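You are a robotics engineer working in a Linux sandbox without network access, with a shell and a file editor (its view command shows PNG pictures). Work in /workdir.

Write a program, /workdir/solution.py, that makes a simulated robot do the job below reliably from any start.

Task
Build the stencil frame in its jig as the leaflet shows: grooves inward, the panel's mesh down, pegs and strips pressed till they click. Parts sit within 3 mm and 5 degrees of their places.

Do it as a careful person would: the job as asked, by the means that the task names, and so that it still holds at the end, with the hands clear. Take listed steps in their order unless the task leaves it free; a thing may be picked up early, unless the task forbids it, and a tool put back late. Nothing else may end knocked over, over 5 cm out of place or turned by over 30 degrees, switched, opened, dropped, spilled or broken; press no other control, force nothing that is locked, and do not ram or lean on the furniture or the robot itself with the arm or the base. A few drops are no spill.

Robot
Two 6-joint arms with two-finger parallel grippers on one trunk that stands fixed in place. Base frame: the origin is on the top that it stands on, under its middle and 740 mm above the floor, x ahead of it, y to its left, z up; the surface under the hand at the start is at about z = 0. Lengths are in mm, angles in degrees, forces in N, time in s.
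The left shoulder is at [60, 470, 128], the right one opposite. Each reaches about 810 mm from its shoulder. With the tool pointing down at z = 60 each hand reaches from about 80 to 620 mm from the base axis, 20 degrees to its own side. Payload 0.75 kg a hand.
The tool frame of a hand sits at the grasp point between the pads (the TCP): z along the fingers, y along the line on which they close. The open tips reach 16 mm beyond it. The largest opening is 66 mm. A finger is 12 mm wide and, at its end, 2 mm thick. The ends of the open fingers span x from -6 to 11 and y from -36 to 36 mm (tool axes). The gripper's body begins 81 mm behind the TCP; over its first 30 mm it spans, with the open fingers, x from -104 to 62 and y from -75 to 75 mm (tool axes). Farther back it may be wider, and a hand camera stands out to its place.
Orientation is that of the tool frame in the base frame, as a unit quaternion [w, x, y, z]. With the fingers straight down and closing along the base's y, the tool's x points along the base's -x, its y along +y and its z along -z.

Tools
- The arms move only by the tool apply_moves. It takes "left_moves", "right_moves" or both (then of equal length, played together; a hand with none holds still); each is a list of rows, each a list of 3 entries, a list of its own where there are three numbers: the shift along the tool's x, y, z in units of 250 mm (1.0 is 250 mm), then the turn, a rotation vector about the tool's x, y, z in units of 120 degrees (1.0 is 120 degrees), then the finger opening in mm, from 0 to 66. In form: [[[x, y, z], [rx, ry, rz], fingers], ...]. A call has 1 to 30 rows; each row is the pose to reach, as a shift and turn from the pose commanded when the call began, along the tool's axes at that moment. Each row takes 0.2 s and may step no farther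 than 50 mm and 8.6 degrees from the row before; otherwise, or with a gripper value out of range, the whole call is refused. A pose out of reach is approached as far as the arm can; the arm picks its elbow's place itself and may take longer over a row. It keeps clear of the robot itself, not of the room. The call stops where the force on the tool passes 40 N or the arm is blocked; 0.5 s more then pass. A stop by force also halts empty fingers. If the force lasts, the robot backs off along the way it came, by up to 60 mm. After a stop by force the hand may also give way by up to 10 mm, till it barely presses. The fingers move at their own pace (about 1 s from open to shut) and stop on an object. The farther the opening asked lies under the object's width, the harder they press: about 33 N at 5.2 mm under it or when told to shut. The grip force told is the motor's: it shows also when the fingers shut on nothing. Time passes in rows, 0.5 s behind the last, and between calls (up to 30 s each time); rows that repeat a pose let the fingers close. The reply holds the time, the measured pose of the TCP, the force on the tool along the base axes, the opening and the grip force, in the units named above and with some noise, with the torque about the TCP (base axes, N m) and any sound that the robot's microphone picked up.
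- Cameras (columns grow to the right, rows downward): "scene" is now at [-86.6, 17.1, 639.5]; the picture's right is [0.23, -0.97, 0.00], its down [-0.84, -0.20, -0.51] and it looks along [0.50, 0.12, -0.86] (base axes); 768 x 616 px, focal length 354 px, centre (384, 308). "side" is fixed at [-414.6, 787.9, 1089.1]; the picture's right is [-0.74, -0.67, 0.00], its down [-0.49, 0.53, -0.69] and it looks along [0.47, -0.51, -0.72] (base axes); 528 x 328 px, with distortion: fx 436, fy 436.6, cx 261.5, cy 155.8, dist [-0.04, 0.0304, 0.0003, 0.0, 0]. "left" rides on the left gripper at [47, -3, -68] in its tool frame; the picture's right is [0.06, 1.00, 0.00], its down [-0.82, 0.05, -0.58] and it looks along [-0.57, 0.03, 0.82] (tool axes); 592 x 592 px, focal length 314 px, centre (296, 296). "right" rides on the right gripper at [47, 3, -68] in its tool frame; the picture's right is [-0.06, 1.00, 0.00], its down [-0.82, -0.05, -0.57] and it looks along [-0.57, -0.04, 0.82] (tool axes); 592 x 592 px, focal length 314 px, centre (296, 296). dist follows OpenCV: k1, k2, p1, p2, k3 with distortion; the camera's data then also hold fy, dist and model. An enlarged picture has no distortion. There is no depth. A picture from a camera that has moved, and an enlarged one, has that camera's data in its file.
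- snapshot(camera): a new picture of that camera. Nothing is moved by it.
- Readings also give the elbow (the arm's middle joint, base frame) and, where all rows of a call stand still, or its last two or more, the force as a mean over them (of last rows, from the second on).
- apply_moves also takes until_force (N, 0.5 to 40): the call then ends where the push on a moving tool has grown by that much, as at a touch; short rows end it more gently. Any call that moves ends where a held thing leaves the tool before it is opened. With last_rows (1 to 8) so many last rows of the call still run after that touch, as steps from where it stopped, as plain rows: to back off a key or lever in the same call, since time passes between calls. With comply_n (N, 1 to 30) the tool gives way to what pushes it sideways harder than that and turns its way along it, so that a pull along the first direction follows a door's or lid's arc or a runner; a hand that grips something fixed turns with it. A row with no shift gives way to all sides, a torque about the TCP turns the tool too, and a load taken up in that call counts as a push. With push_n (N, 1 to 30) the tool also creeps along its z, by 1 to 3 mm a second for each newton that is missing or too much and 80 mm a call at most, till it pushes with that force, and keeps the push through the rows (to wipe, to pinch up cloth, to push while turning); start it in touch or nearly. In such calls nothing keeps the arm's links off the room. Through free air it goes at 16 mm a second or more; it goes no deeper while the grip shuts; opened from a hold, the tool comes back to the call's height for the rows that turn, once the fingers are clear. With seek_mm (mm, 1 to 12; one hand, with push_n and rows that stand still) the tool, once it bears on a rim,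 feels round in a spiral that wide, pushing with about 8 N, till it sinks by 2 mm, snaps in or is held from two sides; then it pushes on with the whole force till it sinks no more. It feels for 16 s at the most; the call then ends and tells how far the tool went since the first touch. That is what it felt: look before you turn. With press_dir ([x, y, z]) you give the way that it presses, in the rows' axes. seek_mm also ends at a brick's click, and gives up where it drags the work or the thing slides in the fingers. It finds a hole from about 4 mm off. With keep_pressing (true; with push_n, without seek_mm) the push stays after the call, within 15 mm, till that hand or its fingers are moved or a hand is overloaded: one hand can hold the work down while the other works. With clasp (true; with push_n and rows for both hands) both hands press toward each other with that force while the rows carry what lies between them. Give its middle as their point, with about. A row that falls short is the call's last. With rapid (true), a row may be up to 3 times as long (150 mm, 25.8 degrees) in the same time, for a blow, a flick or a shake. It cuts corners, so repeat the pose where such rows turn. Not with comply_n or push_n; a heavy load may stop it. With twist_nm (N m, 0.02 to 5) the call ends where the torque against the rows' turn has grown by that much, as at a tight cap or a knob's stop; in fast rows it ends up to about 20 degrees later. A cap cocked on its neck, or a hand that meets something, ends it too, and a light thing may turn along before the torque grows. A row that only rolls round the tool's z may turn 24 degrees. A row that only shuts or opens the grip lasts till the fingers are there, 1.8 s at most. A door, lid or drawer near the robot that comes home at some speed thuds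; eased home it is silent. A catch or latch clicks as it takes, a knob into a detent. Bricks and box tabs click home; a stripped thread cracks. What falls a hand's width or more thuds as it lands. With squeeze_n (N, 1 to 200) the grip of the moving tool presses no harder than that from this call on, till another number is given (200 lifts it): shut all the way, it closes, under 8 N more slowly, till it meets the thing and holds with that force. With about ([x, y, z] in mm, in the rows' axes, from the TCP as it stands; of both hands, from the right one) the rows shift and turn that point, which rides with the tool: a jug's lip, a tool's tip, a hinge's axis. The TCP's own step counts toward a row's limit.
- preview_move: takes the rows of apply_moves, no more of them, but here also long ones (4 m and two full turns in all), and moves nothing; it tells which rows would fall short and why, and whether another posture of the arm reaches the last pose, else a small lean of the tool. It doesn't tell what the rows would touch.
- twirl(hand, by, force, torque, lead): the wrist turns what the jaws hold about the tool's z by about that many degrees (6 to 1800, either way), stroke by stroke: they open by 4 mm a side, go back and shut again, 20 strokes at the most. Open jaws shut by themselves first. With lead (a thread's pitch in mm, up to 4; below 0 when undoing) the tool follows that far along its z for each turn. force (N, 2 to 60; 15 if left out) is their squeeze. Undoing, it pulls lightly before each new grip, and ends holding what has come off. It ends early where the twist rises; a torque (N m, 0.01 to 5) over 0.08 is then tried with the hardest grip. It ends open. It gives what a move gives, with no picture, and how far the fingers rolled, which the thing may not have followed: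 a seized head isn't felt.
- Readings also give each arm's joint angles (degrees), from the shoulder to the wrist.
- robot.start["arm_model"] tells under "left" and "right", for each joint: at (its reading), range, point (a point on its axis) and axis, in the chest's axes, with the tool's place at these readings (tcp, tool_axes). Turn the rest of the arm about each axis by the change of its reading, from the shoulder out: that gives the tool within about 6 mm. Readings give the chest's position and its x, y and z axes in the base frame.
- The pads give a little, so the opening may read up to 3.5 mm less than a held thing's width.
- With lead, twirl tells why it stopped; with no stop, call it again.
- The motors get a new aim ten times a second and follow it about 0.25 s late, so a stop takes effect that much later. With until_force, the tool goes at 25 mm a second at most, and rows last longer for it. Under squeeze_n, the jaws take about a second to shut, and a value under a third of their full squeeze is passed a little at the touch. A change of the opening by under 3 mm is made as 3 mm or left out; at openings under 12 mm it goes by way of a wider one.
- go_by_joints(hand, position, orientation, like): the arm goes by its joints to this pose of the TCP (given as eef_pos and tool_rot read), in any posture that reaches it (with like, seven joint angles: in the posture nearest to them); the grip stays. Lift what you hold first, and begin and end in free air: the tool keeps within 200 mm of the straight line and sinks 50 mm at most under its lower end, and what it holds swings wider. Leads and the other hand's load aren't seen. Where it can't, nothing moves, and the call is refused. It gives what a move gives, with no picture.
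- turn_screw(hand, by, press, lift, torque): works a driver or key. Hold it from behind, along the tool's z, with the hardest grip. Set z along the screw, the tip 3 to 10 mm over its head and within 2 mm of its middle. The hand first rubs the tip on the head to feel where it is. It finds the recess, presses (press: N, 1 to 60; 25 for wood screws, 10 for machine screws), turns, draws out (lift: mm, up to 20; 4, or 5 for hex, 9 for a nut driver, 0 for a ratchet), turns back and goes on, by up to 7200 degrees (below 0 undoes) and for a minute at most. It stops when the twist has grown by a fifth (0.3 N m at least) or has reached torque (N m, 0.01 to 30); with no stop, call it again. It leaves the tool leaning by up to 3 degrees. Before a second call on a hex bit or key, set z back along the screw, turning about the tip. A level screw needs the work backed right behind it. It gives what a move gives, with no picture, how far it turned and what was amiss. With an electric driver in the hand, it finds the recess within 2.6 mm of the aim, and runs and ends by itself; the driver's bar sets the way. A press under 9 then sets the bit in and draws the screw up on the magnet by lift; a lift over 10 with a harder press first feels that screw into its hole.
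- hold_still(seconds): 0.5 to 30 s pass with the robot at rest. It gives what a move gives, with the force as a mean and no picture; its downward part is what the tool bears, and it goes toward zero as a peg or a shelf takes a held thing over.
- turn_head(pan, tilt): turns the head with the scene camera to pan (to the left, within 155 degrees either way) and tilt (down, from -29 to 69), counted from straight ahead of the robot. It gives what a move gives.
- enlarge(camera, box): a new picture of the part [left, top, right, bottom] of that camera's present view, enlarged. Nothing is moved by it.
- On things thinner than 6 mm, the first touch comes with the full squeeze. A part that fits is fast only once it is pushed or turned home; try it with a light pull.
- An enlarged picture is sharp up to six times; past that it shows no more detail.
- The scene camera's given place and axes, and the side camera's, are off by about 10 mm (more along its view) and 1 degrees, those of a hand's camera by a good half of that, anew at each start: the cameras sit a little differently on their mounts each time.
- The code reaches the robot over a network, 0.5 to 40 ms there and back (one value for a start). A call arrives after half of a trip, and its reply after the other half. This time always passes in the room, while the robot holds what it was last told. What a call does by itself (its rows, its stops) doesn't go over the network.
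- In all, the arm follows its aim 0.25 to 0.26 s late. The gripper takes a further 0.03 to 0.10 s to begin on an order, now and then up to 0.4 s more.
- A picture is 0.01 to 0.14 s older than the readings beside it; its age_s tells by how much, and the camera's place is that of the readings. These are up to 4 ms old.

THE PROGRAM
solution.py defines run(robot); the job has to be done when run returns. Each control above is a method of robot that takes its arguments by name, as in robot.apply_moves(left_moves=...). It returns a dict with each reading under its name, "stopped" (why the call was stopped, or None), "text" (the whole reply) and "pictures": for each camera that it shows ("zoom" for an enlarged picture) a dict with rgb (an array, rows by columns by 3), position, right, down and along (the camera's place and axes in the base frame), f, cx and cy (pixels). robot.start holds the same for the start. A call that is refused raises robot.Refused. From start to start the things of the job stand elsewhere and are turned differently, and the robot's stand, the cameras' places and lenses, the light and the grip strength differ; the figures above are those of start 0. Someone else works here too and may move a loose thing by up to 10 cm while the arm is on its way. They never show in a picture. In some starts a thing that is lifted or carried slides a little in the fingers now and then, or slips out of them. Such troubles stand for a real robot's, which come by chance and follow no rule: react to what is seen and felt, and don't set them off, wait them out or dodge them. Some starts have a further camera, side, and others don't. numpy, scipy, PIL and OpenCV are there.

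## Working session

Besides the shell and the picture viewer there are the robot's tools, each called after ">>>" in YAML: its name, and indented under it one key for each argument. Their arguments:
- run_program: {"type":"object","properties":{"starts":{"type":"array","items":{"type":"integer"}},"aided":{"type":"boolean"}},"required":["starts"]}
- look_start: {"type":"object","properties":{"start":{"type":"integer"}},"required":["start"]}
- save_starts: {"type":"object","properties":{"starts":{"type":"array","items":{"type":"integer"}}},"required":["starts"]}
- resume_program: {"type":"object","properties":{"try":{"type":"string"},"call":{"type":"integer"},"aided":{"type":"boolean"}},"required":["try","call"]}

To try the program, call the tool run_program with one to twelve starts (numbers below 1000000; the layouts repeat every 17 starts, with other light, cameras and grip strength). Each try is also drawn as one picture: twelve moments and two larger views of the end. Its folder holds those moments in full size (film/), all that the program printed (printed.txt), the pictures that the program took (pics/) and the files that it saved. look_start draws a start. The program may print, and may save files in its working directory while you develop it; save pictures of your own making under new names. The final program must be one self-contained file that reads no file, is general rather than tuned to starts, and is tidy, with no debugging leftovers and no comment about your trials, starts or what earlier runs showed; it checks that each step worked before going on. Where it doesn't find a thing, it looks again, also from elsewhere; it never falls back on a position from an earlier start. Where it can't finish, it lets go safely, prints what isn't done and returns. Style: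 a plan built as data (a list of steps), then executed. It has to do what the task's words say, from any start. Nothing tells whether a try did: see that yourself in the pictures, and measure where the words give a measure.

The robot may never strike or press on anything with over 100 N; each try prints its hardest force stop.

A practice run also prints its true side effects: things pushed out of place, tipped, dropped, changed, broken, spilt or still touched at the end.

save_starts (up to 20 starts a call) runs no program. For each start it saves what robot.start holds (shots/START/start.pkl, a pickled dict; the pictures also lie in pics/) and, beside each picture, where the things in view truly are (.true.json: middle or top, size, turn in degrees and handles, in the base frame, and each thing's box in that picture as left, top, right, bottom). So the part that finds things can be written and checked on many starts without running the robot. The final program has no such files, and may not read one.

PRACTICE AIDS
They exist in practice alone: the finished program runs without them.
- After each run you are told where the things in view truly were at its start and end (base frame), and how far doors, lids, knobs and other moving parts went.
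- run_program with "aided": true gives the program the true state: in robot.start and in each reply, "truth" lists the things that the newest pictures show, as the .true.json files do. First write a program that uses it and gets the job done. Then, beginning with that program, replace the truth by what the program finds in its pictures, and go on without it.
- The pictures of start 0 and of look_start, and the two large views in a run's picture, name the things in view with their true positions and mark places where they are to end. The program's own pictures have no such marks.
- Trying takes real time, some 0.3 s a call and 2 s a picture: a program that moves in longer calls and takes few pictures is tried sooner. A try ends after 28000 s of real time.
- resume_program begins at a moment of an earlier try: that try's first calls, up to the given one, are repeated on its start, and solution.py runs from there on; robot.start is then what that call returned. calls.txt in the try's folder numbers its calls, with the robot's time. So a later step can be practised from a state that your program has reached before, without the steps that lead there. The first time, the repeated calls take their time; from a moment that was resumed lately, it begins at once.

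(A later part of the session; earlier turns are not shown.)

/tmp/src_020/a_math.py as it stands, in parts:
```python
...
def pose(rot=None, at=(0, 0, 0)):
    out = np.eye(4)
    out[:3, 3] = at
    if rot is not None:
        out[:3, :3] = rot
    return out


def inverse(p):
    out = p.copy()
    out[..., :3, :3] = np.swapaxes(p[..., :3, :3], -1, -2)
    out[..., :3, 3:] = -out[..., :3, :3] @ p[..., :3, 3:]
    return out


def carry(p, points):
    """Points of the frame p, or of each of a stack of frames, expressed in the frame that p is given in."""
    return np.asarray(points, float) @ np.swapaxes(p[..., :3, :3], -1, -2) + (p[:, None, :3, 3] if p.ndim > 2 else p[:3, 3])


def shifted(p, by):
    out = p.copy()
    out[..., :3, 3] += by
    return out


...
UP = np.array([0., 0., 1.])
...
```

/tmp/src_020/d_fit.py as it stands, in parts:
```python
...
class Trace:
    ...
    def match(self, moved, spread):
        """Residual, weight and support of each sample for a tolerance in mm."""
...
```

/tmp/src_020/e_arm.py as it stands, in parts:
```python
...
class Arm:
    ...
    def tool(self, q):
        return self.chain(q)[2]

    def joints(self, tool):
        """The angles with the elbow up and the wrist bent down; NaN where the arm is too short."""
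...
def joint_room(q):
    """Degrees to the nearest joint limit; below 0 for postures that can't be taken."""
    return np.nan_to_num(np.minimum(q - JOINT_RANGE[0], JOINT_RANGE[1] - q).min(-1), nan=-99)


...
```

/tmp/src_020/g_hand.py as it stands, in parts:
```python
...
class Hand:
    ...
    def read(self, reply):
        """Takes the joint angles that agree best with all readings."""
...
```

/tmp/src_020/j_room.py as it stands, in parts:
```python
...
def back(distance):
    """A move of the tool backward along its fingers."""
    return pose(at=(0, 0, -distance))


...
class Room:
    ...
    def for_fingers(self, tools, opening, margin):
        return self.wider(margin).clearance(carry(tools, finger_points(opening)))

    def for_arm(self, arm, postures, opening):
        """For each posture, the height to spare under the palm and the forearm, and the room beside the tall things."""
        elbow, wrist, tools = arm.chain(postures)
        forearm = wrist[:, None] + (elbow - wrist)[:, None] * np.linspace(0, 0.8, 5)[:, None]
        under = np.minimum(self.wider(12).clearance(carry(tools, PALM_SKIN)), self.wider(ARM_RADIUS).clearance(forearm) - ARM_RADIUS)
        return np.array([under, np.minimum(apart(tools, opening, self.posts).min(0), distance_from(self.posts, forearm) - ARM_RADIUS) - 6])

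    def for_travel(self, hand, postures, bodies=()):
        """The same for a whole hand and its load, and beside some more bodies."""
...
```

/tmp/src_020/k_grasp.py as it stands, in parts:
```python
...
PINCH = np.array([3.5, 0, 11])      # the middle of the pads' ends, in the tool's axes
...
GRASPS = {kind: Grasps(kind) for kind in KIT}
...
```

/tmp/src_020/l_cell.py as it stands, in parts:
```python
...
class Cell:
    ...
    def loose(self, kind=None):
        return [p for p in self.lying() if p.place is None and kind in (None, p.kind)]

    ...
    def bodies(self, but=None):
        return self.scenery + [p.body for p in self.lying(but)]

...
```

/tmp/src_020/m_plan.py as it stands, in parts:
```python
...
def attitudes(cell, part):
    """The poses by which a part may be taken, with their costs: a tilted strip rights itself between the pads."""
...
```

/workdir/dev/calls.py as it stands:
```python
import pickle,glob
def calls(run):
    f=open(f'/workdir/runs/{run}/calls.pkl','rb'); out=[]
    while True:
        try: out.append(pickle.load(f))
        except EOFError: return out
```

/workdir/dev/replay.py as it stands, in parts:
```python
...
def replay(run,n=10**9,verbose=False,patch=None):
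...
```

```bash
cd /workdir && cat > /tmp/noway.py <<'E'
import sys; sys.path.insert(0,'/workdir/dev')
from replay import replay
import numpy as np,pickle
np.set_printoptions(precision=1,suppress=True,linewidth=190)
run,n,kind=sys.argv[1],int(sys.argv[2]),sys.argv[3]
G,F=replay(run,n)
globals().update(G)
cell=F['run']['cell']
pickle.dump(dict(base=cell.base,board=cell.board,table=cell.table,errors=[h.arm.errors for h in cell.hands],parts=[(p.kind,p.pose,p.place,p.home) for p in cell.parts]),open(f'/tmp/state_{run}.pkl','wb'))
for part in cell.loose(kind):
    print(kind,part.pose[:3,3],'base',carry(inverse(cell.base),part.pose[:3,3]),'axes',part.pose[:3,0].round(2).tolist(),part.pose[:3,2].round(2).tolist())
    room=cell.room(part); g=GRASPS[kind]
    for hand in cell.hands:
        best=[]
        for at,_ in attitudes(cell,part):
            tools=at@g.grips
            q=hand.arm.joints(tools); jr=joint_room(q); jb=joint_room(hand.arm.joints(tools@back(55))); ju=joint_room(hand.arm.joints(shifted(tools,35*UP)))
            for k in range(len(tools)):
                if tools[k,2,2]<-.3 and jr[k]>-3:
                    t=tools[k:k+1]; w=g.widths[k]; v=np.r_[jr[k]-5,jb[k]-2,ju[k]-1,room.for_fingers(t,w,1)-.7,room.for_fingers(t,w+7,1)-.7,room.for_arm(hand.arm,q[k:k+1],w+14)[:,0]-5]
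                    best.append((np.nan_to_num(v,nan=-50).min(),k,v,q[k],carry(g.grips[k],PINCH)))
        for b in sorted(best,key=lambda b:-b[0])[:5]: print('  ',hand.name,'jr,jb,ju,f0,f7,under,beside',b[2],'q',b[3],b[4])
E
export OMP_NUM_THREADS=1; (python3 /tmp/noway.py 021_start39 160 'short bar' > /tmp/n39.txt 2>&1; python3 /tmp/noway.py 021_start46 270 'short bar' > /tmp/n46.txt 2>&1 ) & python3 /tmp/noway.py 021_start31 662 strip > /tmp/n31.txt 2>&1; wait; cat /tmp/n39.txt /tmp/n46.txt /tmp/n31.txt | grep -v "^seat\|^pass"
```

```text
short bar [366.9  190.43  10.34] base [ 560.31 -192.63   10.34] axes [1.0, 0.0, -0.0] [0.0, -0.0, 1.0]
   right jr,jb,ju,f0,f7,under,beside [ 4.01  2.17  8.11  3.64 -0.06 73.48 56.66] q [ 30.53  56.99  36.67   2.31  85.61 118.49] [-25.   0.  -1.]
   right jr,jb,ju,f0,f7,under,beside [ 7.57 11.54 12.52  3.54 -0.16 73.05 33.74] q [ 28.95  53.43  43.61   2.4   82.24 -63.13] [ 0.  0. -1.]
   right jr,jb,ju,f0,f7,under,beside [ 8.72 13.05 13.84  3.54 -0.16 73.38 81.66] q [ 28.38  52.28  45.83   2.32  81.17 116.31] [ 0.  0. -1.]
   right jr,jb,ju,f0,f7,under,beside [11.34 16.3  16.8   3.44 -0.26 72.94 58.74] q [ 26.73  49.66  50.89   2.42  78.75 -65.38] [25.  0. -1.]
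   right jr,jb,ju,f0,f7,under,beside [12.23 17.37 17.79  3.44 -0.26 73.28 94.9 ] q [ 26.14  48.77  52.61   2.33  77.93 114.04] [25.  0. -1.]
short bar [ -12.23 -184.      9.44] base [174.26  92.44   9.44] axes [1.0, -0.01, -0.01] [0.01, -0.01, 1.0]
   left jr,jb,ju,f0,f7,under,beside [32.11 45.24 42.53 -5.88 -5.87 43.97 98.69] q [-68.48  11.86 117.09  -1.75  51.11  23.93] [-50.   0.  -1.]
   left jr,jb,ju,f0,f7,under,beside [  9.43  12.45  13.48  -5.88  -5.87  43.98 104.3 ] q [ -68.01   10.84  118.63   -1.8    50.54 -155.57] [-50.   0.  -1.]
   left jr,jb,ju,f0,f7,under,beside [ 7.98 11.   12.03 -6.04 -6.03 43.82 86.22] q [ -69.47   14.37  113.24   -1.81   52.4  -157.02] [-25.   0.  -1.]
   left jr,jb,ju,f0,f7,under,beside [34.03 46.73 44.16 -6.04 -6.03 43.81 84.77] q [-69.88  15.41 111.62  -1.76  53.03  22.54] [-25.   0.  -1.]
   left jr,jb,ju,f0,f7,under,beside [ 6.71  9.73 10.76 -6.2  -6.19 43.66 68.14] q [ -70.75   17.96  107.57   -1.81   54.49 -158.29] [ 0.  0. -1.]
   right jr,jb,ju,f0,f7,under,beside [ 6.59 10.48 11.48 -6.2  -6.19 43.66 57.96] q [ 77.17  54.41  42.02   1.58  82.22 -11.61] [ 0.  0. -1.]
   right jr,jb,ju,f0,f7,under,beside [-3.3  -0.28  0.72 -6.2  -6.19 43.64 59.07] q [ 77.06  52.11  46.46   1.52  80.11 168.3 ] [ 0.  0. -1.]
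   right jr,jb,ju,f0,f7,under,beside [-2.81  0.21  1.21 -6.36 -6.36 43.48 59.51] q [ 76.54  45.39  59.27   1.52  74.02 167.81] [25.  0. -1.]
   right jr,jb,ju,f0,f7,under,beside [13.92 19.48 19.7  -6.36 -6.36 43.49 60.07] q [ 76.66  47.08  56.07   1.58  75.5  -12.09] [25.  0. -1.]
   right jr,jb,ju,f0,f7,under,beside [-2.26  0.76  1.76 -6.53 -6.52 43.32 52.48] q [ 75.96  39.95  69.44   1.52  69.3  167.26] [50.  0. -1.]
strip [ 504.59 -167.6     6.47] base [ 188.93 -533.4     6.47] axes [0.95, -0.3, -0.01] [0.22, 0.68, 0.7]
   right jr,jb,ju,f0,f7,under,beside [20.7  32.24 27.31  1.32 -0.21 48.82 11.44] q [-13.79  -2.85 142.3   -3.11  64.03  94.27] [-22.    0.    7.5]
   right jr,jb,ju,f0,f7,under,beside [20.7  32.24 27.31  1.32 -0.21 48.82 11.44] q [-13.79  -2.85 142.3   -3.11  64.03  94.27] [-22.    0.    7.5]
   right jr,jb,ju,f0,f7,under,beside [20.77 32.31 27.39  1.32 -0.21 48.84 11.44] q [-12.21  -2.79 142.23  -2.26  64.01 -84.64] [-22.    0.    7.5]
   right jr,jb,ju,f0,f7,under,beside [20.77 32.31 27.39  1.32 -0.21 48.84 11.44] q [-12.21  -2.79 142.23  -2.26  64.01 -84.64] [-22.    0.    7.5]
   right jr,jb,ju,f0,f7,under,beside [20.65 32.2  27.27  1.23 -0.3  48.73 10.79] q [-16.42  -2.88 142.35  -4.36  64.04  92.42] [-11.    0.    7.5]
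```

```bash
cd /workdir && cat src/f_terrain.py | sed -n 1,68p; grep -n "STEP\|TROUBLE\|pressed\|there short\|there peg" runs/021_start41/out.txt | cut -c1-150 | sed -n 8,50p
```

```text
# ---------------------------------------------------------------- what stands on the table

class Terrain:
    """The height of everything on the table, for each square millimetre of the jig's frame."""

    CORNER, CELLS = np.array([-900, -560]), np.array([1800, 980])

    def __init__(self, height=None):
        self.height = np.zeros(self.CELLS, np.float32) if height is None else height

    def _column(self, solid, at):
        """The cells under a solid, and its top over each; NaN beside it."""
        corners = carry(at, solid.corners)[:, :2] - self.CORNER
        low = np.clip(np.floor(corners.min(0)), 0, self.CELLS).astype(int)
        high = np.clip(np.ceil(corners.max(0)), 0, self.CELLS).astype(int)
        x, y = np.ogrid[low[0]:high[0], low[1]:high[1]]
        x, y = x + self.CORNER[0] + 0.5, y + self.CORNER[1] + 0.5
        top, bottom = np.inf, -np.inf
        for a, b, c, d in solid.planes @ inverse(at):
            level = -(a * x + b * y + d) / math.copysign(max(abs(c), 1e-6), c)
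            top, bottom = (np.minimum(top, level), bottom) if math.copysign(1, c) > 0 else (top, np.maximum(bottom, level))
        return self.height[low[0]:high[0], low[1]:high[1]], np.where(top >= bottom, top, np.nan)

    def plus(self, bodies):
        """This terrain with more shapes, each at its pose, on it."""
        out = Terrain(self.height.copy())
        for shape, at in bodies:
            for solid in shape.solids:
                cells, top = out._column(solid, at)
                np.fmax(cells, top, out=cells, casting='unsafe')
            for hollow in shape.hollows if at[2, 2] > 0.9 else ():
                cells, top = out._column(hollow, at)
                cells[~np.isnan(top)] = carry(at, hollow.corners)[:, 2].min()
        return out

    def grown(self, margin):
        """This terrain with everything so much wider to all sides; narrower for a margin below 0."""
        size = 2 * abs(margin) + 1
        form = cv2.getStructuringElement(cv2.MORPH_ELLIPSE if size < 10 else cv2.MORPH_RECT, (size, size))
        return Terrain((cv2.dilate if margin > 0 else cv2.erode)(self.height, form))

    def clearance(self, points):
        """How high the nearest of some points, or of each row of points, is over the terrain."""
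        x = np.clip(points[..., 0] - self.CORNER[0], 0, self.CELLS[0] - 1).astype(np.intp)
        y = np.clip(points[..., 1] - self.CORNER[1], 0, self.CELLS[1] - 1).astype(np.intp)
        return (points[..., 2] - self.height[x, y]).min(-1)

    def dropped(self, shape, at, way, reach):
        """The pose nearest to a given one, along a way, at which a shape comes to lie on the terrain."""
        steps = np.arange(-reach, reach, 0.5 if reach < 20 else 1.0)
        touching = self.clearance(carry(at, shape.skin(5)) + steps[:, None, None] * way) < 0
        landings = steps[1:][touching[1:] & ~touching[:-1]]
        return shifted(at, way * min(landings, key=abs, default=0))

    def tipped(self, shape, at):
        """A pose, tilted as the shape would be if it were laid on the terrain there."""
        for _ in range(2):
            points = carry(at, shape.skin(5))
            arms = np.c_[np.ones(len(points)), (points - at[:3, 3])[:, :2]]
            _, a, b = linprog((1, 0, 0), -arms, self.clearance(points[:, None]), bounds=[(None, None), (-0.25, 0.25), (-0.25, 0.25)]).x
            at = nudged(at, np.degrees([0, 0, 0, b, -a, 0]))
        return at

    def under(self, view, pixels, height):
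        """The points that some pixels show, if their middle is so high over the terrain."""
        levels = np.arange(90.0, -1, -1)
        over = self.clearance(view.on_level(pixels.mean(0), levels[:, None])[:, None])
        return view.on_level(pixels, levels[np.argmax(over <= height)])
89:STEP seat peg 1 199 318.7
112:STEP press peg 1 till it clicks 258 429.2
116:    pressed True 0.19
117:STEP seat peg 2 266 441.8
135:STEP press peg 2 till it clicks 310 518.1
139:    pressed True 0.18
140:STEP seat peg 3 317 530.5
154:STEP press peg 3 till it clicks 346 582.2
158:    pressed True -0.13
159:STEP seat peg 4 354 598.0
179:STEP press peg 4 till it clicks 396 673.1
182:    pressed False -11.58
183:TROUBLE press peg 4 till it clicks a peg has not clicked 403 [('press_part', 2443)]
193:    there peg 3 0.23 [-0.13 -0.11 -1.41 -0.1   0.3   0.  ]
195:STEP press peg 4 till it clicks 413 688.4
199:    pressed False -4.03
200:TROUBLE press peg 4 till it clicks a peg has not clicked 421 [('press_part', 2443)]
210:    there peg 3 0.21 [ 0.06 -0.36 -3.32  0.29 -0.3  -0.  ]
212:STEP press peg 4 till it clicks 430 704.8
215:    pressed False -4.07
216:STEP seat panel 1 436 716.0
231:STEP seat strip 1 460 748.7
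246:STEP seat strip 2 487 808.9
259:STEP press strip 2 till it clicks 508 848.8
264:    pressed True 1.11
265:STEP seat strip 3 516 858.7
277:TROUBLE seat strip 3 the right arm found no clear way 539 [('fit_part', 2398), ('bring', 2379), ('seat', 2302), ('park', 1687), ('travel', 1683)]
287:STEP seat strip 3 556 921.6
301:STEP press strip 3 till it clicks 579 964.0
306:    pressed True 1.13
307:STEP seat strip 4 588 979.2
357:STEP press strip 4 till it clicks 642 1066.8
362:    pressed True 1.42
363:STEP seat strip 5 651 1082.7
382:STEP press strip 5 till it clicks 689 1151.3
387:    pressed True 1.33
388:STEP seat strip 6 698 1167.5
411:STEP press strip 6 till it clicks 760 1280.0
416:    pressed True 1.0
417:STEP clear the hands and look the frame over 771 1297.9
422:    there short bar 0 0.84 [ 0.36 -0.37 -0.03  0.11  0.02 -0.02]
423:    there short bar 1 0.79 [-0.28 -0.45 -0.02 -0.02 -0.04 -0.22]
431:    there peg 0 0.32 [ 0.14  0.13 -0.65  0.63  0.15  0.  ]
```

```bash
cd /workdir && cat > /tmp/st.py <<'E'
import re,glob,numpy as np
np.set_printoptions(precision=2,suppress=True,linewidth=190)
def nums(s): return [float(x) for x in re.findall(r'-?\d+\.?\d*(?:e-?\d+)?',s)]
T={}
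P={}
for f in sorted(glob.glob('runs/021_*/out.txt')):
    step=''
    L=open(f).read().split('\n')
    for i,l in enumerate(L):
        if l.startswith('STEP'): step=l
        m=re.match(r'\s+there (long bar|short bar|panel|peg|strip) (\d) (.*)',l)
        if m: T.setdefault(m[1],[]).append(nums(m[3])[:7])
        if re.match(r'\s+push',l):
            v=nums(l); k=('press ' if 'press' in step else 'seat ')+('peg' if 'peg' in step else 'strip')
            P.setdefault(k,[]).append((np.hypot(v[1],v[2]),v[0],f[5:16]))
for k,v in T.items():
    v=np.array(v); print(k,len(v),'score',np.percentile(v[:,0],[0,10,50]),'xy',np.percentile(np.hypot(v[:,1],v[:,2]),[50,90,99,100]),'yaw',np.percentile(abs(v[:,6]),[50,90,99,100]))
for k,v in P.items():
    print(k,len(v),np.percentile([x[0] for x in v],[50,90,97]),[(round(a,1),b,c) for a,b,c in sorted(v)[-8:]])
E
python3 /tmp/st.py; grep -h "pressed" runs/021_*/out.txt | awk '{print $2, int($3*2+100)/2-50}' | sort | uniq -c | sort -k2,2 -k3,3n | tr '\n' ';'
```

```text
long bar 68 score [0.6  0.7  0.77] xy [0.53 1.15 1.52 1.52] yaw [0.09 0.75 0.75 0.75]
short bar 37 score [0.68 0.78 0.86] xy [0.35 0.95 1.35 1.43] yaw [0.14 0.33 0.53 0.59]
strip 55 score [0.69 0.76 0.86] xy [0.84 1.86 2.38 2.39] yaw [0.29 0.64 0.86 0.9 ]
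peg 39 score [0.12 0.32 0.65] xy [0.61 1.6  1.81 1.88] yaw [0. 0. 0. 0.]
panel 10 score [0.72 0.72 0.79] xy [0.92 2.06 2.33 2.36] yaw [0.06 0.26 0.39 0.4 ]
seat peg 65 [0.86 1.68 4.86] [(np.float64(1.6), 5.0, '021_start31'), (np.float64(1.7), 9.0, '021_start31'), (np.float64(1.8), 5.0, '021_start35'), (np.float64(2.0), 5.0, '021_start41'), (np.float64(2.2), 9.0, '021_start35'), (np.float64(4.7), 13.0, '021_start41'), (np.float64(6.4), 5.0, '021_start41'), (np.float64(8.0), 9.0, '021_start41')]
press peg 116 [1.7  3.33 4.22] [(np.float64(3.5), 5.0, '021_start41'), (np.float64(3.6), 13.0, '021_start35'), (np.float64(4.0), 5.0, '021_start41'), (np.float64(4.2), 17.0, '021_start38'), (np.float64(4.3), 13.0, '021_start38'), (np.float64(4.4), 9.0, '021_start38'), (np.float64(4.6), 5.0, '021_start38'), (np.float64(6.8), 9.0, '021_start41')]
seat strip 67 [1.18 1.97 5.32] [(np.float64(2.0), 13.0, '021_start42'), (np.float64(2.0), 17.0, '021_start42'), (np.float64(2.1), 9.0, '021_start42'), (np.float64(2.2), 5.0, '021_start42'), (np.float64(2.5), 5.0, '021_start38'), (np.float64(5.3), 5.0, '021_start32'), (np.float64(5.5), 9.0, '021_start32'), (np.float64(7.4), 13.0, '021_start32')]
press strip 129 [1.18 2.16 2.62] [(np.float64(2.3), 13.0, '021_start32'), (np.float64(2.4), 9.0, '021_start32'), (np.float64(2.6), 5.0, '021_start44'), (np.float64(2.6), 9.0, '021_start42'), (np.float64(2.7), 5.0, '021_start42'), (np.float64(3.0), 5.0, '021_start38'), (np.float64(3.1), 9.0, '021_start38'), (np.float64(4.8), 5.0, '021_start38')]
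      1 False -12;      2 False -4.5;     11 True -0.5;     12 True 0;     33 True 0.5;     31 True 1;      6 True 1.5;      1 True 2;
```

```bash
cd /workdir && sed -n 159,215p runs/021_start41/out.txt | cut -c1-170 | grep -v "there strip\|  survey"; grep -n "SURE =" src/*.py; sed -n 417,445p runs/021_start41/out.txt | cut -c1-120 | grep -v strip; grep -i "peg\|short" runs/021_start41/printed.txt | head
```

```text
STEP seat peg 4 354 598.0
  pick peg [372.8  -96.99  18.28] tilt 91.57 cost 10.53 [('right', 12.0, 26.0, 2), ('left', 18.0, 30.0, 71)]
    lying peg [ 0.43  1.01 -0.68  0.36  0.61  0.43] 0.79 #45@356
    reach 0.99 [ 0.91 -0.37 -0.99  0.09 -0.18  0.22]
    close 12.0 11.1 29.7
    fit [-1.03 -0.2   0.82 -1.93 -0.93  1.04] [(32, 0.94)] cam 0.0 rest 0 0.0 #46@361
  plan right inf 6.37 3 [('right', 11.1, 88), ('left', 18.0, 15)]
    fit [-0.19 -0.28  0.58 -0.66 -0.22  0.11] [(32, 0.95), (26, 0.95)] cam 1.01 rest 0 0.0 #47@367
    reach 0.62 [ 0.61  0.04  0.43 -0.04 -0.13  0.28]
    close 18.0 16.5 30.1
    fit [ -0.21   0.1   -1.7    3.84 -13.01   0.35] [(22, 0.84), (47, 0.81)] cam 0.16 rest 0 0.0 #48@374
  plan left 2.1 2.1 3 [('left', 16.5, 28)]
    fit [-0.42  0.04  0.75 -0.09  1.69 -0.02] [(22, 1.0)] cam 0.29 rest 328 0.63 #49@381
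    hover 0.41 [ 0.09 -0.23  0.69  0.42  0.12  0.92]
    enter -2.95 [-0.49 -1.04 15.05  0.05  0.85  0.94] [-0.7  -1.02]
    holes [-0.96  0.73]
    lower 1.9 [1.03 0.49 3.36 0.16 1.37 1.24]
    push left 5 [6.26 1.12 3.97] [4.2, -16.1, 26.8] False
    push left 9 [7.98 0.92 2.49] [0.3, -7.9, 22.6] False
    push left 13 [ 4.71 -0.37 -4.66] [3.6, -8.7, 20.9] False
STEP press peg 4 till it clicks 396 673.1
    push left 5 [-2.84 -2.85  1.25] [0.7, -0.6, 5.5] False
    push left 9 [-4.37 -5.16 -7.58] [1.5, -3.4, 17.7] False
    pressed False -11.58
TROUBLE press peg 4 till it clicks a peg has not clicked 403 [('press_part', 2443)]
    slid 1 0.8 [-0.2  -0.1  -0.03]
    slid 1 0.87 [ 0.06  0.12 -0.01]
    there panel None 0.77 [-0.18  0.11 -0.13  0.    0.   -0.01]
    there peg 3 0.23 [-0.13 -0.11 -1.41 -0.1   0.3   0.  ]
STEP press peg 4 till it clicks 413 688.4
    push left 5 [-1.05 -1.55  0.93] [-0.3, 0.4, 9.9] False
    push left 9 [-1.18 -2.73  0.07] [-1.5, 1.8, 18.3] False
    push left 13 [-1.28 -2.96 -0.03] [1.8, -2.9, 27.6] False
    pressed False -4.03
TROUBLE press peg 4 till it clicks a peg has not clicked 421 [('press_part', 2443)]
    slid 1 0.82 [-0.19 -0.08 -0.03]
    slid 1 0.87 [ 0.07  0.13 -0.01]
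    there panel None 0.77 [-0.18  0.15 -0.15 -0.    0.02 -0.01]
    there peg 3 0.21 [ 0.06 -0.36 -3.32  0.29 -0.3  -0.  ]
STEP press peg 4 till it clicks 430 704.8
    push left 5 [-3.28 -1.26  0.23] [0.1, -0.5, 6.6] False
    push left 9 [-3.23 -1.24 -0.07] [3.2, -4.1, 23.4] False
    pressed False -4.07
src/i_find.py:9:SURE = {'long bar': 0.5, 'short bar': 0.5, 'panel': 0.4, 'strip': 0.3, 'peg': 0.25}     # least score of a true find
STEP clear the hands and look the frame over 771 1297.9
    slid 1 0.82 [-0.17 -0.2  -0.01]
    slid 1 0.9 [ 0.05  0.07 -0.  ]
    there long bar 0 0.99 [ 0.42 -0.21  0.04 -0.04  0.01 -0.08]
    there long bar 1 0.76 [ 0.32 -0.82 -0.01 -0.   -0.03 -0.17]
    there short bar 0 0.84 [ 0.36 -0.37 -0.03  0.11  0.02 -0.02]
    there short bar 1 0.79 [-0.28 -0.45 -0.02 -0.02 -0.04 -0.22]
    there panel 0 0.83 [-0.49 -0.   -0.11  0.24  0.02 -0.02]
    there peg 0 0.32 [ 0.14  0.13 -0.65  0.63  0.15  0.  ]
    there peg 1 0.97 [ 1.05  0.22 -0.8  -0.1  -0.04  0.  ]
    there peg 2 0.36 [0.83 0.6  0.34 0.45 0.53 0.  ]
    there peg 3 0.12 [ 0.    0.24  1.59  0.06 -0.37  0.  ]
END calls 781 clock 1303.4 wall 2664.32 cpu 85.01
press peg 4 till it clicks: a peg has not clicked
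press peg 4 till it clicks: a peg has not clicked
A peg cannot be made out in its place.
```

```bash
cd /workdir && grep -H "TROUBLE\|SHORT" runs/021_start{30,32,33,35,38,41,42,43,44}/out.txt | grep -v "no way to\|clicked" | cut -c6-230; sed -n '/^def shape_of/,$p' src/b_shape.py | head -0; grep -n "def " src/a_math.py src/b_shape.py | cut -c1-140
```

```text
021_start30/out.txt:TROUBLE seat panel 1 the left arm found no clear way 414 [('fit_part', 2398), ('bring', 2379), ('seat', 2303), ('travel', 1683)]
021_start30/out.txt:TROUBLE seat panel 1 the left arm found no clear way 416 [('free_hands', 2467), ('set_down', 2247), ('travel', 1683)]
021_start32/out.txt:TROUBLE seat long bar 1 a long bar is no longer where it was 55 [('fit_part', 2393), ('pick_up', 2196), ('watch_lying', 2102)]
021_start32/out.txt:TROUBLE seat peg 4 a peg cannot be brought to its place 416 [('fit_part', 2398), ('bring', 2381)]
021_start32/out.txt:TROUBLE seat panel 1 the panel is not in the fingers as it should be 503 [('fit_part', 2398), ('bring', 2380), ('hand_over', 2224), ('watch_held', 2074)]
021_start32/out.txt:TROUBLE seat panel 1 the panel has slipped in the fingers 507 [('free_hands', 2467), ('set_down', 2247), ('travel', 1680), ('follow', 826), ('send', 815)]
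021_start33/out.txt:TROUBLE seat panel 1 a panel cannot be brought to its place 527 [('fit_part', 2398), ('bring', 2381)]
021_start33/out.txt:TROUBLE seat panel 1 the panel has slipped in the fingers 550 [('fit_part', 2398), ('bring', 2380), ('hand_over', 2221), ('travel', 1680), ('follow', 826), ('send', 815)]
021_start38/out.txt:  SHORT 98 [ 76.99  42.35  31.21 -38.84  78.95 129.21]
021_start38/out.txt:  SHORT 100 [ 77.    42.96  29.95 -38.62  80.37 128.12]
021_start38/out.txt:  SHORT 102 [ 76.99  41.12  33.52 -39.11  78.22 129.99]
021_start38/out.txt:TROUBLE seat long bar 2 the right arm found no clear way 102 [('fit_part', 2398), ('bring', 2379), ('seat', 2309), ('travel', 1683)]
021_start38/out.txt:  SHORT 136 [ 76.69  40.9   34.08 -38.9   77.58 129.82]
021_start38/out.txt:  SHORT 138 [ 76.67  42.5   30.29 -38.7   80.   128.22]
021_start38/out.txt:  SHORT 140 [ 76.69  40.1   35.32 -39.11  77.43 130.28]
021_start38/out.txt:TROUBLE seat long bar 2 the right arm found no clear way 140 [('fit_part', 2398), ('bring', 2379), ('seat', 2309), ('travel', 1683)]
021_start38/out.txt:  SHORT 175 [ 76.81  40.82  34.12 -39.02  77.32 129.9 ]
021_start38/out.txt:  SHORT 177 [ 76.57  42.61  28.81 -38.32  79.92 127.7 ]
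021_start38/out.txt:  SHORT 179 [ 76.95  41.09  33.57 -39.02  77.88 129.73]
021_start38/out.txt:TROUBLE seat long bar 2 the right arm found no clear way 179 [('fit_part', 2398), ('bring', 2379), ('seat', 2309), ('travel', 1683)]
021_start38/out.txt:  SHORT 211 [ 76.69  40.54  35.4  -39.3   76.88 130.51]
021_start38/out.txt:  SHORT 213 [ 76.49  42.78  28.6  -38.5   80.13 127.32]
021_start38/out.txt:  SHORT 215 [ 76.81  41.15  34.11 -39.12  77.58 130.18]
021_start38/out.txt:TROUBLE seat long bar 2 the right arm found no clear way 215 [('fit_part', 2398), ('bring', 2379), ('seat', 2309), ('travel', 1683)]
021_start38/out.txt:TROUBLE seat short bar 1 a short bar will not go in 346 [('fit_part', 2398), ('bring', 2379), ('seat', 2343)]
021_start38/out.txt:TROUBLE seat short bar 1 there is no room to put a short bar down 350 [('free_hands', 2467), ('set_down', 2244), ('resting_place', 1978)]
021_start41/out.txt:TROUBLE seat strip 3 the right arm found no clear way 539 [('fit_part', 2398), ('bring', 2379), ('seat', 2302), ('park', 1687), ('travel', 1683)]
021_start42/out.txt:TROUBLE seat long bar 2 the long bar has slipped in the fingers 94 [('fit_part', 2398), ('bring', 2379), ('seat', 2303), ('travel', 1680), ('follow', 826), ('send', 815)]
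021_start42/out.txt:TROUBLE seat long bar 2 a long bar is no longer where it was 127 [('fit_part', 2393), ('pick_up', 2196), ('watch_lying', 2102)]
021_start42/out.txt:TROUBLE seat short bar 1 a short bar is no longer where it was 237 [('fit_part', 2393), ('pick_up', 2196), ('watch_lying', 2102)]
021_start42/out.txt:TROUBLE seat strip 1 something is in the way of a strip 650 [('fit_part', 2398), ('bring', 2379), ('seat', 2340)]
021_start43/out.txt:  SHORT 312 [  80.03   48.67   39.58  -67.9    49.33 -156.59]
021_start43/out.txt:  SHORT 314 [  80.03   48.51   39.62  -67.96   49.31 -156.  ]
021_start43/out.txt:  SHORT 316 [  80.03   48.51   39.61  -68.     49.32 -155.81]
021_start43/out.txt:TROUBLE press peg 3 till it clicks the right arm found no clear way 316 [('press_part', 2429), ('park', 1687), ('travel', 1683)]
021_start44/out.txt:TROUBLE seat long bar 1 something is in the way of the fingers 58 [('fit_part', 2393), ('pick_up', 2206), ('reach_for', 2146)]
021_start44/out.txt:TROUBLE seat short bar 2 something is in the way of the fingers 170 [('fit_part', 2393), ('pick_up', 2206), ('reach_for', 2146)]
021_start44/out.txt:TROUBLE seat short bar 2 something is in the way of the fingers 188 [('fit_part', 2393), ('pick_up', 2206), ('reach_for', 2146)]
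src/a_math.py:3:def turn(vec):
src/a_math.py:8:def turn_vec(rot):
src/a_math.py:13:def rot_x(angle):
src/a_math.py:18:def rot_y(angle):
src/a_math.py:23:def rot_z(angle):
src/a_math.py:28:def pose(rot=None, at=(0, 0, 0)):
src/a_math.py:36:def inverse(p):
src/a_math.py:43:def carry(p, points):
src/a_math.py:48:def shifted(p, by):
src/a_math.py:54:def nudged(p, step):
src/a_math.py:59:def gap(a, b):
src/a_math.py:64:def unit(v):
src/a_math.py:69:def angle_between(a, b):
src/a_math.py:73:def least_turn(a, b):
src/a_math.py:81:def wrapped(angle):
src/b_shape.py:6:    def __init__(self, low, high, bevel=0.0, edged=True):
src/b_shape.py:16:def outline(x0, x1, y0, y1, z):
src/b_shape.py:20:def block(x0, x1, y0, y1, z0, z1, **how):
src/b_shape.py:24:def drum(x, y, radius, z0, z1, top_radius=None):
src/b_shape.py:29:def rim(x, y, z, radius, up, outward=1, bevel=0.0, count=40):
src/b_shape.py:38:def flank(radius, z0, z1, count=10):
src/b_shape.py:51:    def __init__(self, solids, hollows=(), round_edges=(), colour=None, step=2.0, motley=()):
src/b_shape.py:63:    def _filled(self, points):
src/b_shape.py:64:        def within(solids):
src/b_shape.py:68:    def _straight_edges(self, step):
src/b_shape.py:92:    def looking_like(self, colour):
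src/b_shape.py:97:    def skin(self, step):
src/b_shape.py:102:    def distance(self, points):
src/b_shape.py:106:    def covers(self, point):
src/b_shape.py:110:    def hides(self, points, eye, grow):
```

```bash
cd /workdir && cat > /tmp/way.py <<'E'
import sys; sys.path.insert(0,'/workdir/dev')
from replay import replay
import numpy as np,pickle
np.set_printoptions(precision=1,suppress=True,linewidth=190)
run,n=sys.argv[1],int(sys.argv[2])
def patch(G):
    r0=G['route']
    def route(hand,goal,room,bodies,detours,least_lift):
        rows=r0(hand,goal,room,bodies,detours,least_lift)
        if abs(hand.robot.n-n)<3:
            print(run,hand.robot.n,hand.name,'lift',least_lift,'rows',None if rows is None else len(rows),'q',hand.q,'goal',goal,'tcp',hand.tool[:3,3],hand.arm.tool(goal)[:3,3],'ends',room.for_travel(hand,np.array([hand.q,goal]),bodies).T.tolist(),'other',bodies[0][1][:3,3],'held',hand.held and hand.held.kind)
            if rows is None:
                out=[]
                for postures,margins,pace in G['ways_to'](hand,goal,room,detours,least_lift):
                    c=G['rows_through'](hand.arm,postures,.4); v=room.for_travel(hand,c,bodies); 
                    out.append((v.min(1).round(),(v.argmin(1)/len(c)).round(2)))
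                for o in out[:18]: print('    ',o[0],o[1].tolist(),end=';')
                print()
        return rows
    G['route']=route
G,F=replay(run,n+1,patch=patch)
E
export OMP_NUM_THREADS=1; python3 /tmp/way.py 021_start30 414 > /tmp/w1.txt 2>&1 & python3 /tmp/way.py 021_start41 539 > /tmp/w2.txt 2>&1; wait; cat /tmp/w1.txt /tmp/w2.txt | grep -v "^seat\|^press" | cut -c1-900; grep -n -B12 "TROUBLE seat strip 1" runs/021_start42/out.txt | cut -c1-160; grep -n -B4 "TROUBLE seat short bar 2" runs/021_start44/out.txt | cut -c1-160
```

```text
021_start30 414 left lift 0 rows None q [10.71 37.28 65.87 -2.82 81.78 21.94] goal [-36.47  26.65  78.47  -4.33  76.11  53.05] tcp [-374.42  186.48   64.14] [ 3.49 62.92 90.75] ends [[8.13544410113257, 9.468487986972633], [-12.283169749535034, 106.31426703964237]] other [720.17 -57.03 299.77] held panel
     [-12. -28.] [0.97, 0.09];     [-24. -39.] [0.33, 0.3];     [-12. -27.] [0.97, 0.32];     [-12. -13.] [0.97, 0.31];     [-12.   4.] [0.97, 0.05];     [-12.   7.] [0.98, 0.31];     [-12.   5.] [0.98, 0.04];     [-12.  10.] [0.98, 0.0];     [-12.   6.] [0.98, 0.05];     [-12. -14.] [0.98, 0.32];     [-12.   2.] [0.98, 0.32];     [-12.   9.] [0.98, 0.08];     [-12.   8.] [0.98, 0.1];     [-12.   9.] [0.98, 0.1];     [-12.   8.] [0.98, 0.08];     [-12.   9.] [0.99, 0.09];     [-12.   9.] [0.99, 0.09];     [-12. -25.] [0.98, 0.04];
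021_start41 539 right lift 0 rows None q [ 62.74   7.08 104.    36.11  46.78 119.15] goal [-14.95 -17.33  94.3    0.   103.03   0.05] tcp [  96.27 -175.17  155.26] [616.42 -58.51 300.3 ] ends [[127.56187693644875, 0.8366809207606849], [283.1150848323257, 240.75733080194135]] other [  27.17 -189.51  135.8 ] held None
     [106.   3.] [0.1, 0.02];     [135.  -5.] [0.0, 0.02];     [135.  -6.] [0.0, 0.02];     [132.   1.] [0.0, 0.0];     [135. -12.] [0.0, 0.11];     [133.  -0.] [0.0, 0.0];     [135. -16.] [0.0, 0.1];     [135.  -3.] [0.0, 0.0];     [134.  -1.] [0.0, 0.0];     [134.  -1.] [0.0, 0.0];     [134.  -1.] [0.0, 0.0];     [134.  -1.] [0.0, 0.0];     [134.  -1.] [0.0, 0.0];     [134.  -1.] [0.0, 0.0];     [134.  -1.] [0.0, 0.0];     [134.  -1.] [0.0, 0.0];     [130.  -2.] [0.0, 0.04];     [135.  -5.] [0.0, 0.01];
344-    enter -1.19 [-1.18  0.29  7.81 -0.13  0.2  -0.04] [-1.21  0.28]
345-    holes [0. 0.]
346-    push right 5 [-1.2   0.17  3.71] [0.2, 1.0, 9.1] False
347-    push right 9 [-1.14  0.18  3.6 ] [8.4, 12.7, 19.2] False
348-    push right 13 [-1.13  0.14  3.52] [1.6, 1.2, 19.1] False
349-    push right 17 [-1.18  0.07  3.42] [4.7, 6.3, 25.2] False
350-  STOP 645 stopped in row 4 (right hand): the force on the tool passed its limit at 40 N (the readings are
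351-    push right 21 [-1.21  0.34  3.7 ] [8.3, 13.2, 7.7] False
352-    fit [ 0.04  0.   -0.19  0.44 -0.27  0.08] [(85, 0.98)] cam 0.37 rest 130 0.9 #67@648
353-  FAR [-2.24 -5.03 -8.16 -0.98 -0.18  0.32]
354-    hover inf [ 2.24  5.03  8.16  0.98  0.18 -0.32]
355-    holes [0. 0.]
356:TROUBLE seat strip 1 something is in the way of a strip 650 [('fit_part', 2398), ('bring', 2379), ('seat', 2340)]
82-STEP seat short bar 2 156 250.5
83-  pick short bar [335.72 238.81  10.05] tilt 0.61 cost 9.58 [('right', 34.0, 48.0, 15), ('left', 34.0, 46.0, 22)]
84-    lying short bar [-0.54  0.04  0.36 -0.42  0.12 -0.07] 0.79 #17@161
85-    reach 3.03 [ 0.68 -0.58  3.03 -0.43 -0.42  0.3 ]
86:TROUBLE seat short bar 2 something is in the way of the fingers 170 [('fit_part', 2393), ('pick_up', 2206), ('reach_for', 2146)]
--
106-  pick short bar [335.19 238.85  10.41] tilt 0.33 cost 11.29 [('right', 34.0, 48.0, 15), ('left', 34.0, 46.0, 22)]
107-    lying short bar [-0.12 -0.11  0.25  1.74  0.57 -0.01] 0.78 #18@182
108-  FAR [  1.34  -6.68 -10.37  -0.88  -0.62  -0.31]
109-    reach inf [-1.34  6.68 10.37  0.88  0.62  0.31]
110:TROUBLE seat short bar 2 something is in the way of the fingers 188 [('fit_part', 2393), ('pick_up', 2206), ('reach_for', 2146)]
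```

```bash
cd /workdir && cat /tmp/a.py; python3 /tmp/a.py 021_start42 643 651 right; python3 /tmp/a.py 021_start44 161 171 right;  python3 /tmp/a.py 021_start44 182 189 right
```

```text
import sys; sys.path.insert(0,'/workdir/dev')
from calls import calls
import numpy as np
np.set_printoptions(precision=1,suppress=True,linewidth=200)
run,a,b,h=sys.argv[1],int(sys.argv[2]),int(sys.argv[3]),sys.argv[4]
C=[c for c in calls(run) if not isinstance(c[2],str)]
for i in range(a,b):
    n,kw,r=C[i]
    if h+'_joint angles' in r:
        t=r['text']; extra=[l for l in t.split('\n') if not l.startswith(('left_','right_','clock','chest','head'))]
        print(i,n,len(kw.get(h+'_moves',[])),np.array(r[h+'_joint angles']),np.array(r[h+'_eef_pos']),np.array(r[h+'_ft_force']),' | '.join(extra)[:230])
643 apply_moves 4 [  56.5   39.4    0.    61.3   -1.1   76.2 -122.4] [361.8 -20.1  66.3] [ 1.6  1.2 19.1] right joints allow a turn about the tool's z of: [290.0, -50.0]
644 apply_moves 4 [  56.6   39.4    0.    61.3   -1.2   76.2 -122.3] [361.7 -20.   66.2] [ 4.7  6.3 25.2] right joints allow a turn about the tool's z of: [290.0, -50.0]
645 apply_moves 4 [  56.6   39.4    0.    61.4   -1.3   76.1 -122.4] [361.9 -20.   66.5] [ 8.3 13.2  7.7] right joints allow a turn about the tool's z of: [290.0, -50.0] | stops so far: 1, the hardest at 40 N | stopped in row 4 (right hand): the force on the tool passed its limit at 40 N (the readings are from after the stop); the com
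646 apply_moves 6 [  56.6   39.4    0.    60.6   -1.2   77.4 -122.4] [361.5 -20.6  71. ] [-2.7 -1.9 -7.1] right joints allow a turn about the tool's z of: [290.0, -50.0] | stops so far: 1, the hardest at 40 N
647 go_by_joints 0 [  56.4   39.4    0.    60.6   -1.7   77.4 -122.2] [364.1 -22.6  71. ] [ 1.3  3.3 -3.2] stops so far: 1, the hardest at 40 N
649 apply_moves 2 [  56.4   38.5    0.    60.8   -2.5   77.2 -122. ] [366.7 -23.4  78.5] [14.  20.   2.2] right joints allow a turn about the tool's z of: [290.0, -50.0] | stops so far: 1, the hardest at 40 N
650 apply_moves 5 [  56.3   38.4    0.    60.9   -3.3   76.9 -121.7] [370.  -25.   78.4] [4.3 7.2 0.3] right joints allow a turn about the tool's z of: [290.0, -50.0] | stops so far: 1, the hardest at 40 N
162 apply_moves 4 [ 9.  57.5  0.  33.5 18.3 90.  87.3] [ 624.3 -316.8   43.9] [26.4  3.9  1. ] right joints allow a turn about the tool's z of: [80.0, -260.0] | stops so far: 1, the hardest at 48 N
163 apply_moves 3 [ 9.  57.7  0.  32.6 18.1 91.1 88.3] [ 623.7 -317.7   47.2] [-10.1  -1.6   1.3] right joints allow a turn about the tool's z of: [80.0, -260.0] | stops so far: 1, the hardest at 48 N
164 apply_moves 3 [ 9.  57.6  0.  32.6 17.9 91.1 88. ] [ 623.9 -318.2   46.8] [-9.7 -1.8  1.5] right joints allow a turn about the tool's z of: [80.0, -260.0] | stops so far: 1, the hardest at 48 N
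165 apply_moves 3 [ 9.  58.5  0.  32.2 18.1 91.2 87.9] [ 623.7 -317.6   41. ] [11.6  1.7  2.5] right joints allow a turn about the tool's z of: [80.0, -260.0] | stops so far: 1, the hardest at 48 N
166 apply_moves 5 [ 9.4 57.5  0.  38.3 18.6 85.5 87. ] [ 622.  -312.4   20. ] [28.8  2.7  1.1] right joints allow a turn about the tool's z of: [80.0, -260.0] | stops so far: 1, the hardest at 48 N
167 apply_moves 3 [ 9.4 57.5  0.  37.2 18.6 86.4 87.1] [ 622.9 -311.9   25.4] [-19.5  -2.8  -3.2] right joints allow a turn about the tool's z of: [80.0, -260.0] | stops so far: 1, the hardest at 48 N
168 apply_moves 3 [ 9.4 57.5  0.  38.  18.5 86.6 87.5] [ 619.1 -313.1   21. ] [13.7  1.4  2.7] right joints allow a turn about the tool's z of: [80.0, -260.0] | stops so far: 1, the hardest at 48 N
169 apply_moves 3 [ 9.4 57.5  0.  36.7 18.7 86.  87.1] [ 625.8 -311.1   28. ] [-11.5  -2.6  -0.9] right joints allow a turn about the tool's z of: [80.0, -260.0] | stops so far: 1, the hardest at 48 N
170 apply_moves 3 [ 9.4 57.5  0.  37.  18.3 87.2 87.4] [ 620.7 -313.    25.6] [8.2 1.2 2.6] right joints allow a turn about the tool's z of: [80.0, -260.0] | stops so far: 1, the hardest at 48 N
183 apply_moves 4 [ 8.7 54.5  0.  40.9 19.1 84.6 85.8] [ 621.9 -317.9   36.1] [29.9  4.8 -0.5] right joints allow a turn about the tool's z of: [90.0, -260.0] | stops so far: 1, the hardest at 48 N
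184 apply_moves 3 [ 8.7 54.5  0.  40.8 19.3 85.3 85.9] [ 619.7 -317.3   37.1] [-3.1  0.  -6.5] right joints allow a turn about the tool's z of: [80.0, -260.0] | stops so far: 1, the hardest at 48 N
185 apply_moves 3 [ 8.7 54.2  0.  40.  19.3 84.9 86.3] [ 624.8 -316.9   44.7] [21.4  3.4 -1.2] right joints allow a turn about the tool's z of: [80.0, -260.0] | stops so far: 1, the hardest at 48 N
186 apply_moves 3 [ 8.8 54.2  0.  40.  19.2 85.4 86.2] [ 623.  -316.9   44.6] [9.5 1.7 2.4] right joints allow a turn about the tool's z of: [90.0, -260.0] | stops so far: 1, the hardest at 48 N
187 apply_moves 6 [ 9.1 55.5  0.  42.2 19.3 83.  85.7] [ 619.8 -314.1   19.9] [14.6 -1.1 18.3] right joints allow a turn about the tool's z of: [90.0, -260.0] | stops so far: 1, the hardest at 48 N
188 apply_moves 3 [ 9.2 55.6  0.  39.5 19.5 83.6 86. ] [ 627.6 -311.3   33. ] [-25.8  -5.1  -1.5] right joints allow a turn about the tool's z of: [90.0, -260.0] | stops so far: 1, the hardest at 48 N
```

```bash
cd /workdir && python3 - <<'E'
import sys; sys.path.insert(0,'/workdir/dev')
from calls import calls
import numpy as np
np.set_printoptions(precision=2,suppress=True,linewidth=200)
C=[c for c in calls('021_start42') if not isinstance(c[2],str)]
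for i in range(645,651):
    n,kw,r=C[i]
    if n=='go_by_joints': print(i,np.array(kw['position']),np.array(kw['like']), r['text'][-200:])
    elif 'right_moves' in kw: print(i,[ (np.array(m[0])*250).round(1).tolist() for m in kw['right_moves']][-2:],np.array(kw['right_moves'][-1][1])*120, r['stopped'])
    else: print(i,n)
print(C[645][2]['text'][-420:])
E
```

```text
645 [[-1.6, 1.8, 7.6], [-1.6, 1.8, 7.6]] [-0.8  -0.54 -0.03] stopped in row 4 (right hand): the force on the tool passed its limit at 40 N (the readings are from after the stop); the commanded pose is now the measured one
646 [[2.7, -2.6, -22.5], [2.7, -2.6, -22.5]] [1.3  0.84 0.1 ] None
647 [367.98 -20.01  95.18] [  56.36   37.31    0.     59.7    -2.08   77.75 -122.08] 
right_elbow: [191.1, -273.0, 322.1]
chest position: [0.1, -0.1, 127.9]
chest axes: [[1.0, 0.0, 0.0], [0.0, 1.0, 0.0], [0.0, 0.0, 1.0]]
head pan, tilt: [0.1, 52.0]
stops so far: 1, the hardest at 40 N
648 snapshot
649 [[0.1, -0.1, -9.1], [-0.5, -0.3, -9.0]] [ 0.71  1.07 -0.18] None
650 [[4.3, 4.3, 9.6], [4.3, 4.3, 9.6]] [-1.01  0.25  0.36] None
: [190.0, -273.0, 322.0]
right joints allow a turn about the tool's z of: [290.0, -50.0]
chest position: [0.1, -0.1, 127.9]
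chest axes: [[1.0, 0.0, 0.0001], [0.0, 1.0, 0.0], [-0.0001, 0.0, 1.0]]
head pan, tilt: [0.1, 52.0]
stops so far: 1, the hardest at 40 N
stopped in row 4 (right hand): the force on the tool passed its limit at 40 N (the readings are from after the stop); the commanded pose is now the measured one
```

```bash
cd /workdir && cat > /tmp/st2.py <<'E'
import re,glob,numpy as np,collections
np.set_printoptions(precision=1,suppress=True,linewidth=190)
def nums(s): return [float(x) for x in re.findall(r'-?\d+\.?\d*(?:e-?\d+)?',s)]
out=collections.defaultdict(list); ent=collections.defaultdict(list)
for f in sorted(glob.glob('runs/021_*/out.txt')+glob.glob('runs/019_*/out.txt')):
    step=''; L=open(f).read().split('\n'); cur=None
    for i,l in enumerate(L):
        if l.startswith('STEP'): step=l; k=0
        kind=' '.join(w for w in step.split()[2:4] if not w.isdigit())
        if l.startswith('    enter'):
            v=nums(l); k+=1; ent[kind].append((k,v[0]))
            if kind in('peg','strip'):
                j=i+1; P=[]; low=None
                while j<len(L) and re.match(r'\s+(holes|lower|push|STOP)',L[j]):
                    if 'lower' in L[j]: low=nums(L[j])[3]
                    if 'push' in L[j]: P.append(nums(L[j]))
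                    j+=1
                if P and (len(P)>1 or low and low>1.5): out[kind].append((f[5:16],round(v[0],1),low,[round(p[3],1) for p in P],L[j-1].split()[-1]))
for k,v in out.items():
    print(k)
    for x in v: print('  ',*x)
for k,v in ent.items():
    v=np.array(v); print(k,len(v),'first tries',(v[:,0]==1).sum(),'second',(v[:,0]==2).sum(),'third+',(v[:,0]>2).sum(),np.histogram(v[:,1],[-9,-5,-4,-3,-2.5,-2,-1,0,9])[0])
E
python3 /tmp/st2.py
```

```text
peg
   019_start0/ -3.7 1.6 [-0.8] False
   019_start0/ -4.4 0.5 [1.3, -0.3] False
   019_start0/ -4.4 1.64 [-0.4] False
   019_start0/ -4.0 1.28 [0.7, -1.6] False
   019_start19 -4.3 1.48 [0.4, -1.3] False
   019_start19 -4.0 0.38 [0.8, -0.7] False
   019_start19 -4.7 0.58 [0.1, -1.7] False
   019_start23 -4.8 1.33 [0.2, -0.8] False
   019_start23 -4.5 -0.31 [0.0, -2.5] False
   019_start25 -3.6 0.31 [1.4, -0.6] False
   019_start25 -3.5 1.69 [-0.4] False
   019_start25 -3.3 0.62 [0.5, -1.4] False
   019_start26 -5.6 -1.29 [0.4, -0.7] False
   019_start26 -3.9 1.86 [0.5, -0.8] False
   019_start26 -3.9 -0.09 [0.7, -1.1] False
   019_start27 -3.7 1.21 [0.0, -2.1] False
   019_start27 -4.4 0.89 [0.7, -0.6] False
   019_start28 -2.8 -0.1 [1.5, -0.9] False
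   019_start28 -4.9 0.75 [0.7, -0.8] False
   019_start28 -5.2 0.51 [0.2, -1.6] False
   019_start28 -3.1 2.05 [0.1, -2.1] False
   019_start29 -3.5 0.21 [0.7, -1.5] False
   019_start29 -4.3 1.24 [0.0, -1.4] False
   019_start29 -7.8 0.46 [0.8, -1.3] False
   019_start3/ -3.8 2.04 [0.7, -0.4] False
   019_start3/ -4.2 1.29 [1.1, -1.0] False
   019_start3/ -3.7 1.6 [-0.9] False
   021_start30 -4.2 0.7 [0.6, -0.8] False
   021_start31 -3.4 1.23 [0.0, -1.4] False
   021_start31 -4.4 0.13 [0.5, -0.8] False
   021_start32 -4.2 -0.1 [0.2, -1.7] False
   021_start32 -4.3 1.09 [0.2, -1.1] False
   021_start32 -3.2 1.65 [-0.1] False
   021_start32 -3.9 1.18 [0.5, -1.4] False
   021_start33 -3.4 1.05 [0.4, -1.4] False
   021_start33 -4.6 1.78 [-1.2] False
   021_start33 -4.5 0.32 [1.1, -0.7] False
   021_start35 -4.2 1.13 [0.3, -1.2] False
   021_start35 -5.0 0.65 [0.2, -1.8] False
   021_start35 -3.7 -0.04 [0.7, -0.9] False
   021_start35 -3.7 0.16 [2.8, -0.2] False
   021_start38 -3.4 1.17 [0.5, -1.2] False
   021_start38 -3.8 0.27 [1.3, -1.1] False
   021_start41 -3.7 1.22 [0.1, -1.1] False
   021_start41 -3.0 3.36 [4.0, 2.5, -4.7] False
   021_start42 -3.4 -0.05 [0.8, -1.7] False
   021_start42 -5.2 0.64 [0.1, -1.4] False
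   021_start42 -4.4 0.55 [0.2, -1.8] False
   021_start43 -3.9 1.19 [0.1, -1.5] False
   021_start43 -3.1 1.52 [0.2, -1.5] False
   021_start43 -4.8 0.45 [1.4, -0.5] False
   021_start44 -3.7 -0.07 [0.3, -1.7] False
   021_start44 -4.2 0.69 [0.2, -0.4] False
strip
   019_start23 -0.8 None [0.5, -2.6] False
   019_start25 -0.5 None [4.2, 4.2, 4.1, 4.2, 4.2, 3.5] False
   019_start25 -1.6 None [3.3, 3.3, 3.3, 3.4, 3.3, 2.7] False
   019_start25 -1.0 None [4.1, 4.1, 4.2, 4.2, 4.2, 3.6] False
   019_start25 -0.9 None [3.7, 3.8, 3.8, 3.8, 3.8, 3.2] False
   019_start25 -1.7 None [3.2, 3.3, 3.3, 3.3, 3.3, 2.9] False
   019_start25 -2.2 None [2.8, 2.8, 2.9, 2.8, 2.8, 2.5] False
   019_start25 -1.5 None [3.2, 3.3, 3.3, 3.3, 3.4, 2.8] False
   019_start25 -1.5 None [3.2, 3.2, 3.2, 3.2, 3.3, 2.9] False
   019_start25 -1.5 None [3.1, 3.2, 3.2, 3.3, 2.8] False
   019_start25 -0.8 None [4.0, 4.0, 4.1, 4.1, 4.0, 3.8] False
   019_start25 -1.3 None [3.5, 3.5, 3.5, 3.5, 3.5, 3.2] False
   019_start25 -1.2 None [3.6, 3.7, 3.8, 3.2, -3.7] False
   021_start30 -0.7 None [0.4, 0.2, 0.2, -0.1] False
   021_start30 -0.8 None [4.1, 4.1, 4.0, 4.0, 3.9, 3.8] False
   021_start32 -2.3 None [2.1, 2.2, -0.8] False
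   021_start41 -0.7 None [4.3, 4.4] False
   021_start42 -1.2 None [3.7, 3.6, 3.5, 3.4, 3.7] False
   021_start42 -0.7 None [4.2, 4.1, 3.4] False
   021_start42 -0.8 None [4.2, 4.3, 4.3, 4.3, 4.2, 4.0] False
long bar 112 first tries 57 second 11 third+ 44 [27 15 26 13 17 11  0  0]
short bar 84 first tries 48 second 16 third+ 20 [23 20 12  1  0  6 14  7]
peg 90 first tries 76 second 11 third+ 3 [ 7 34 31  4  2  7  2  3]
panel 30 first tries 19 second 5 third+ 6 [15  5  1  1  0  3  2  2]
strip 143 first tries 113 second 15 third+ 15 [45 15 26  5  8 15 21  8]
```

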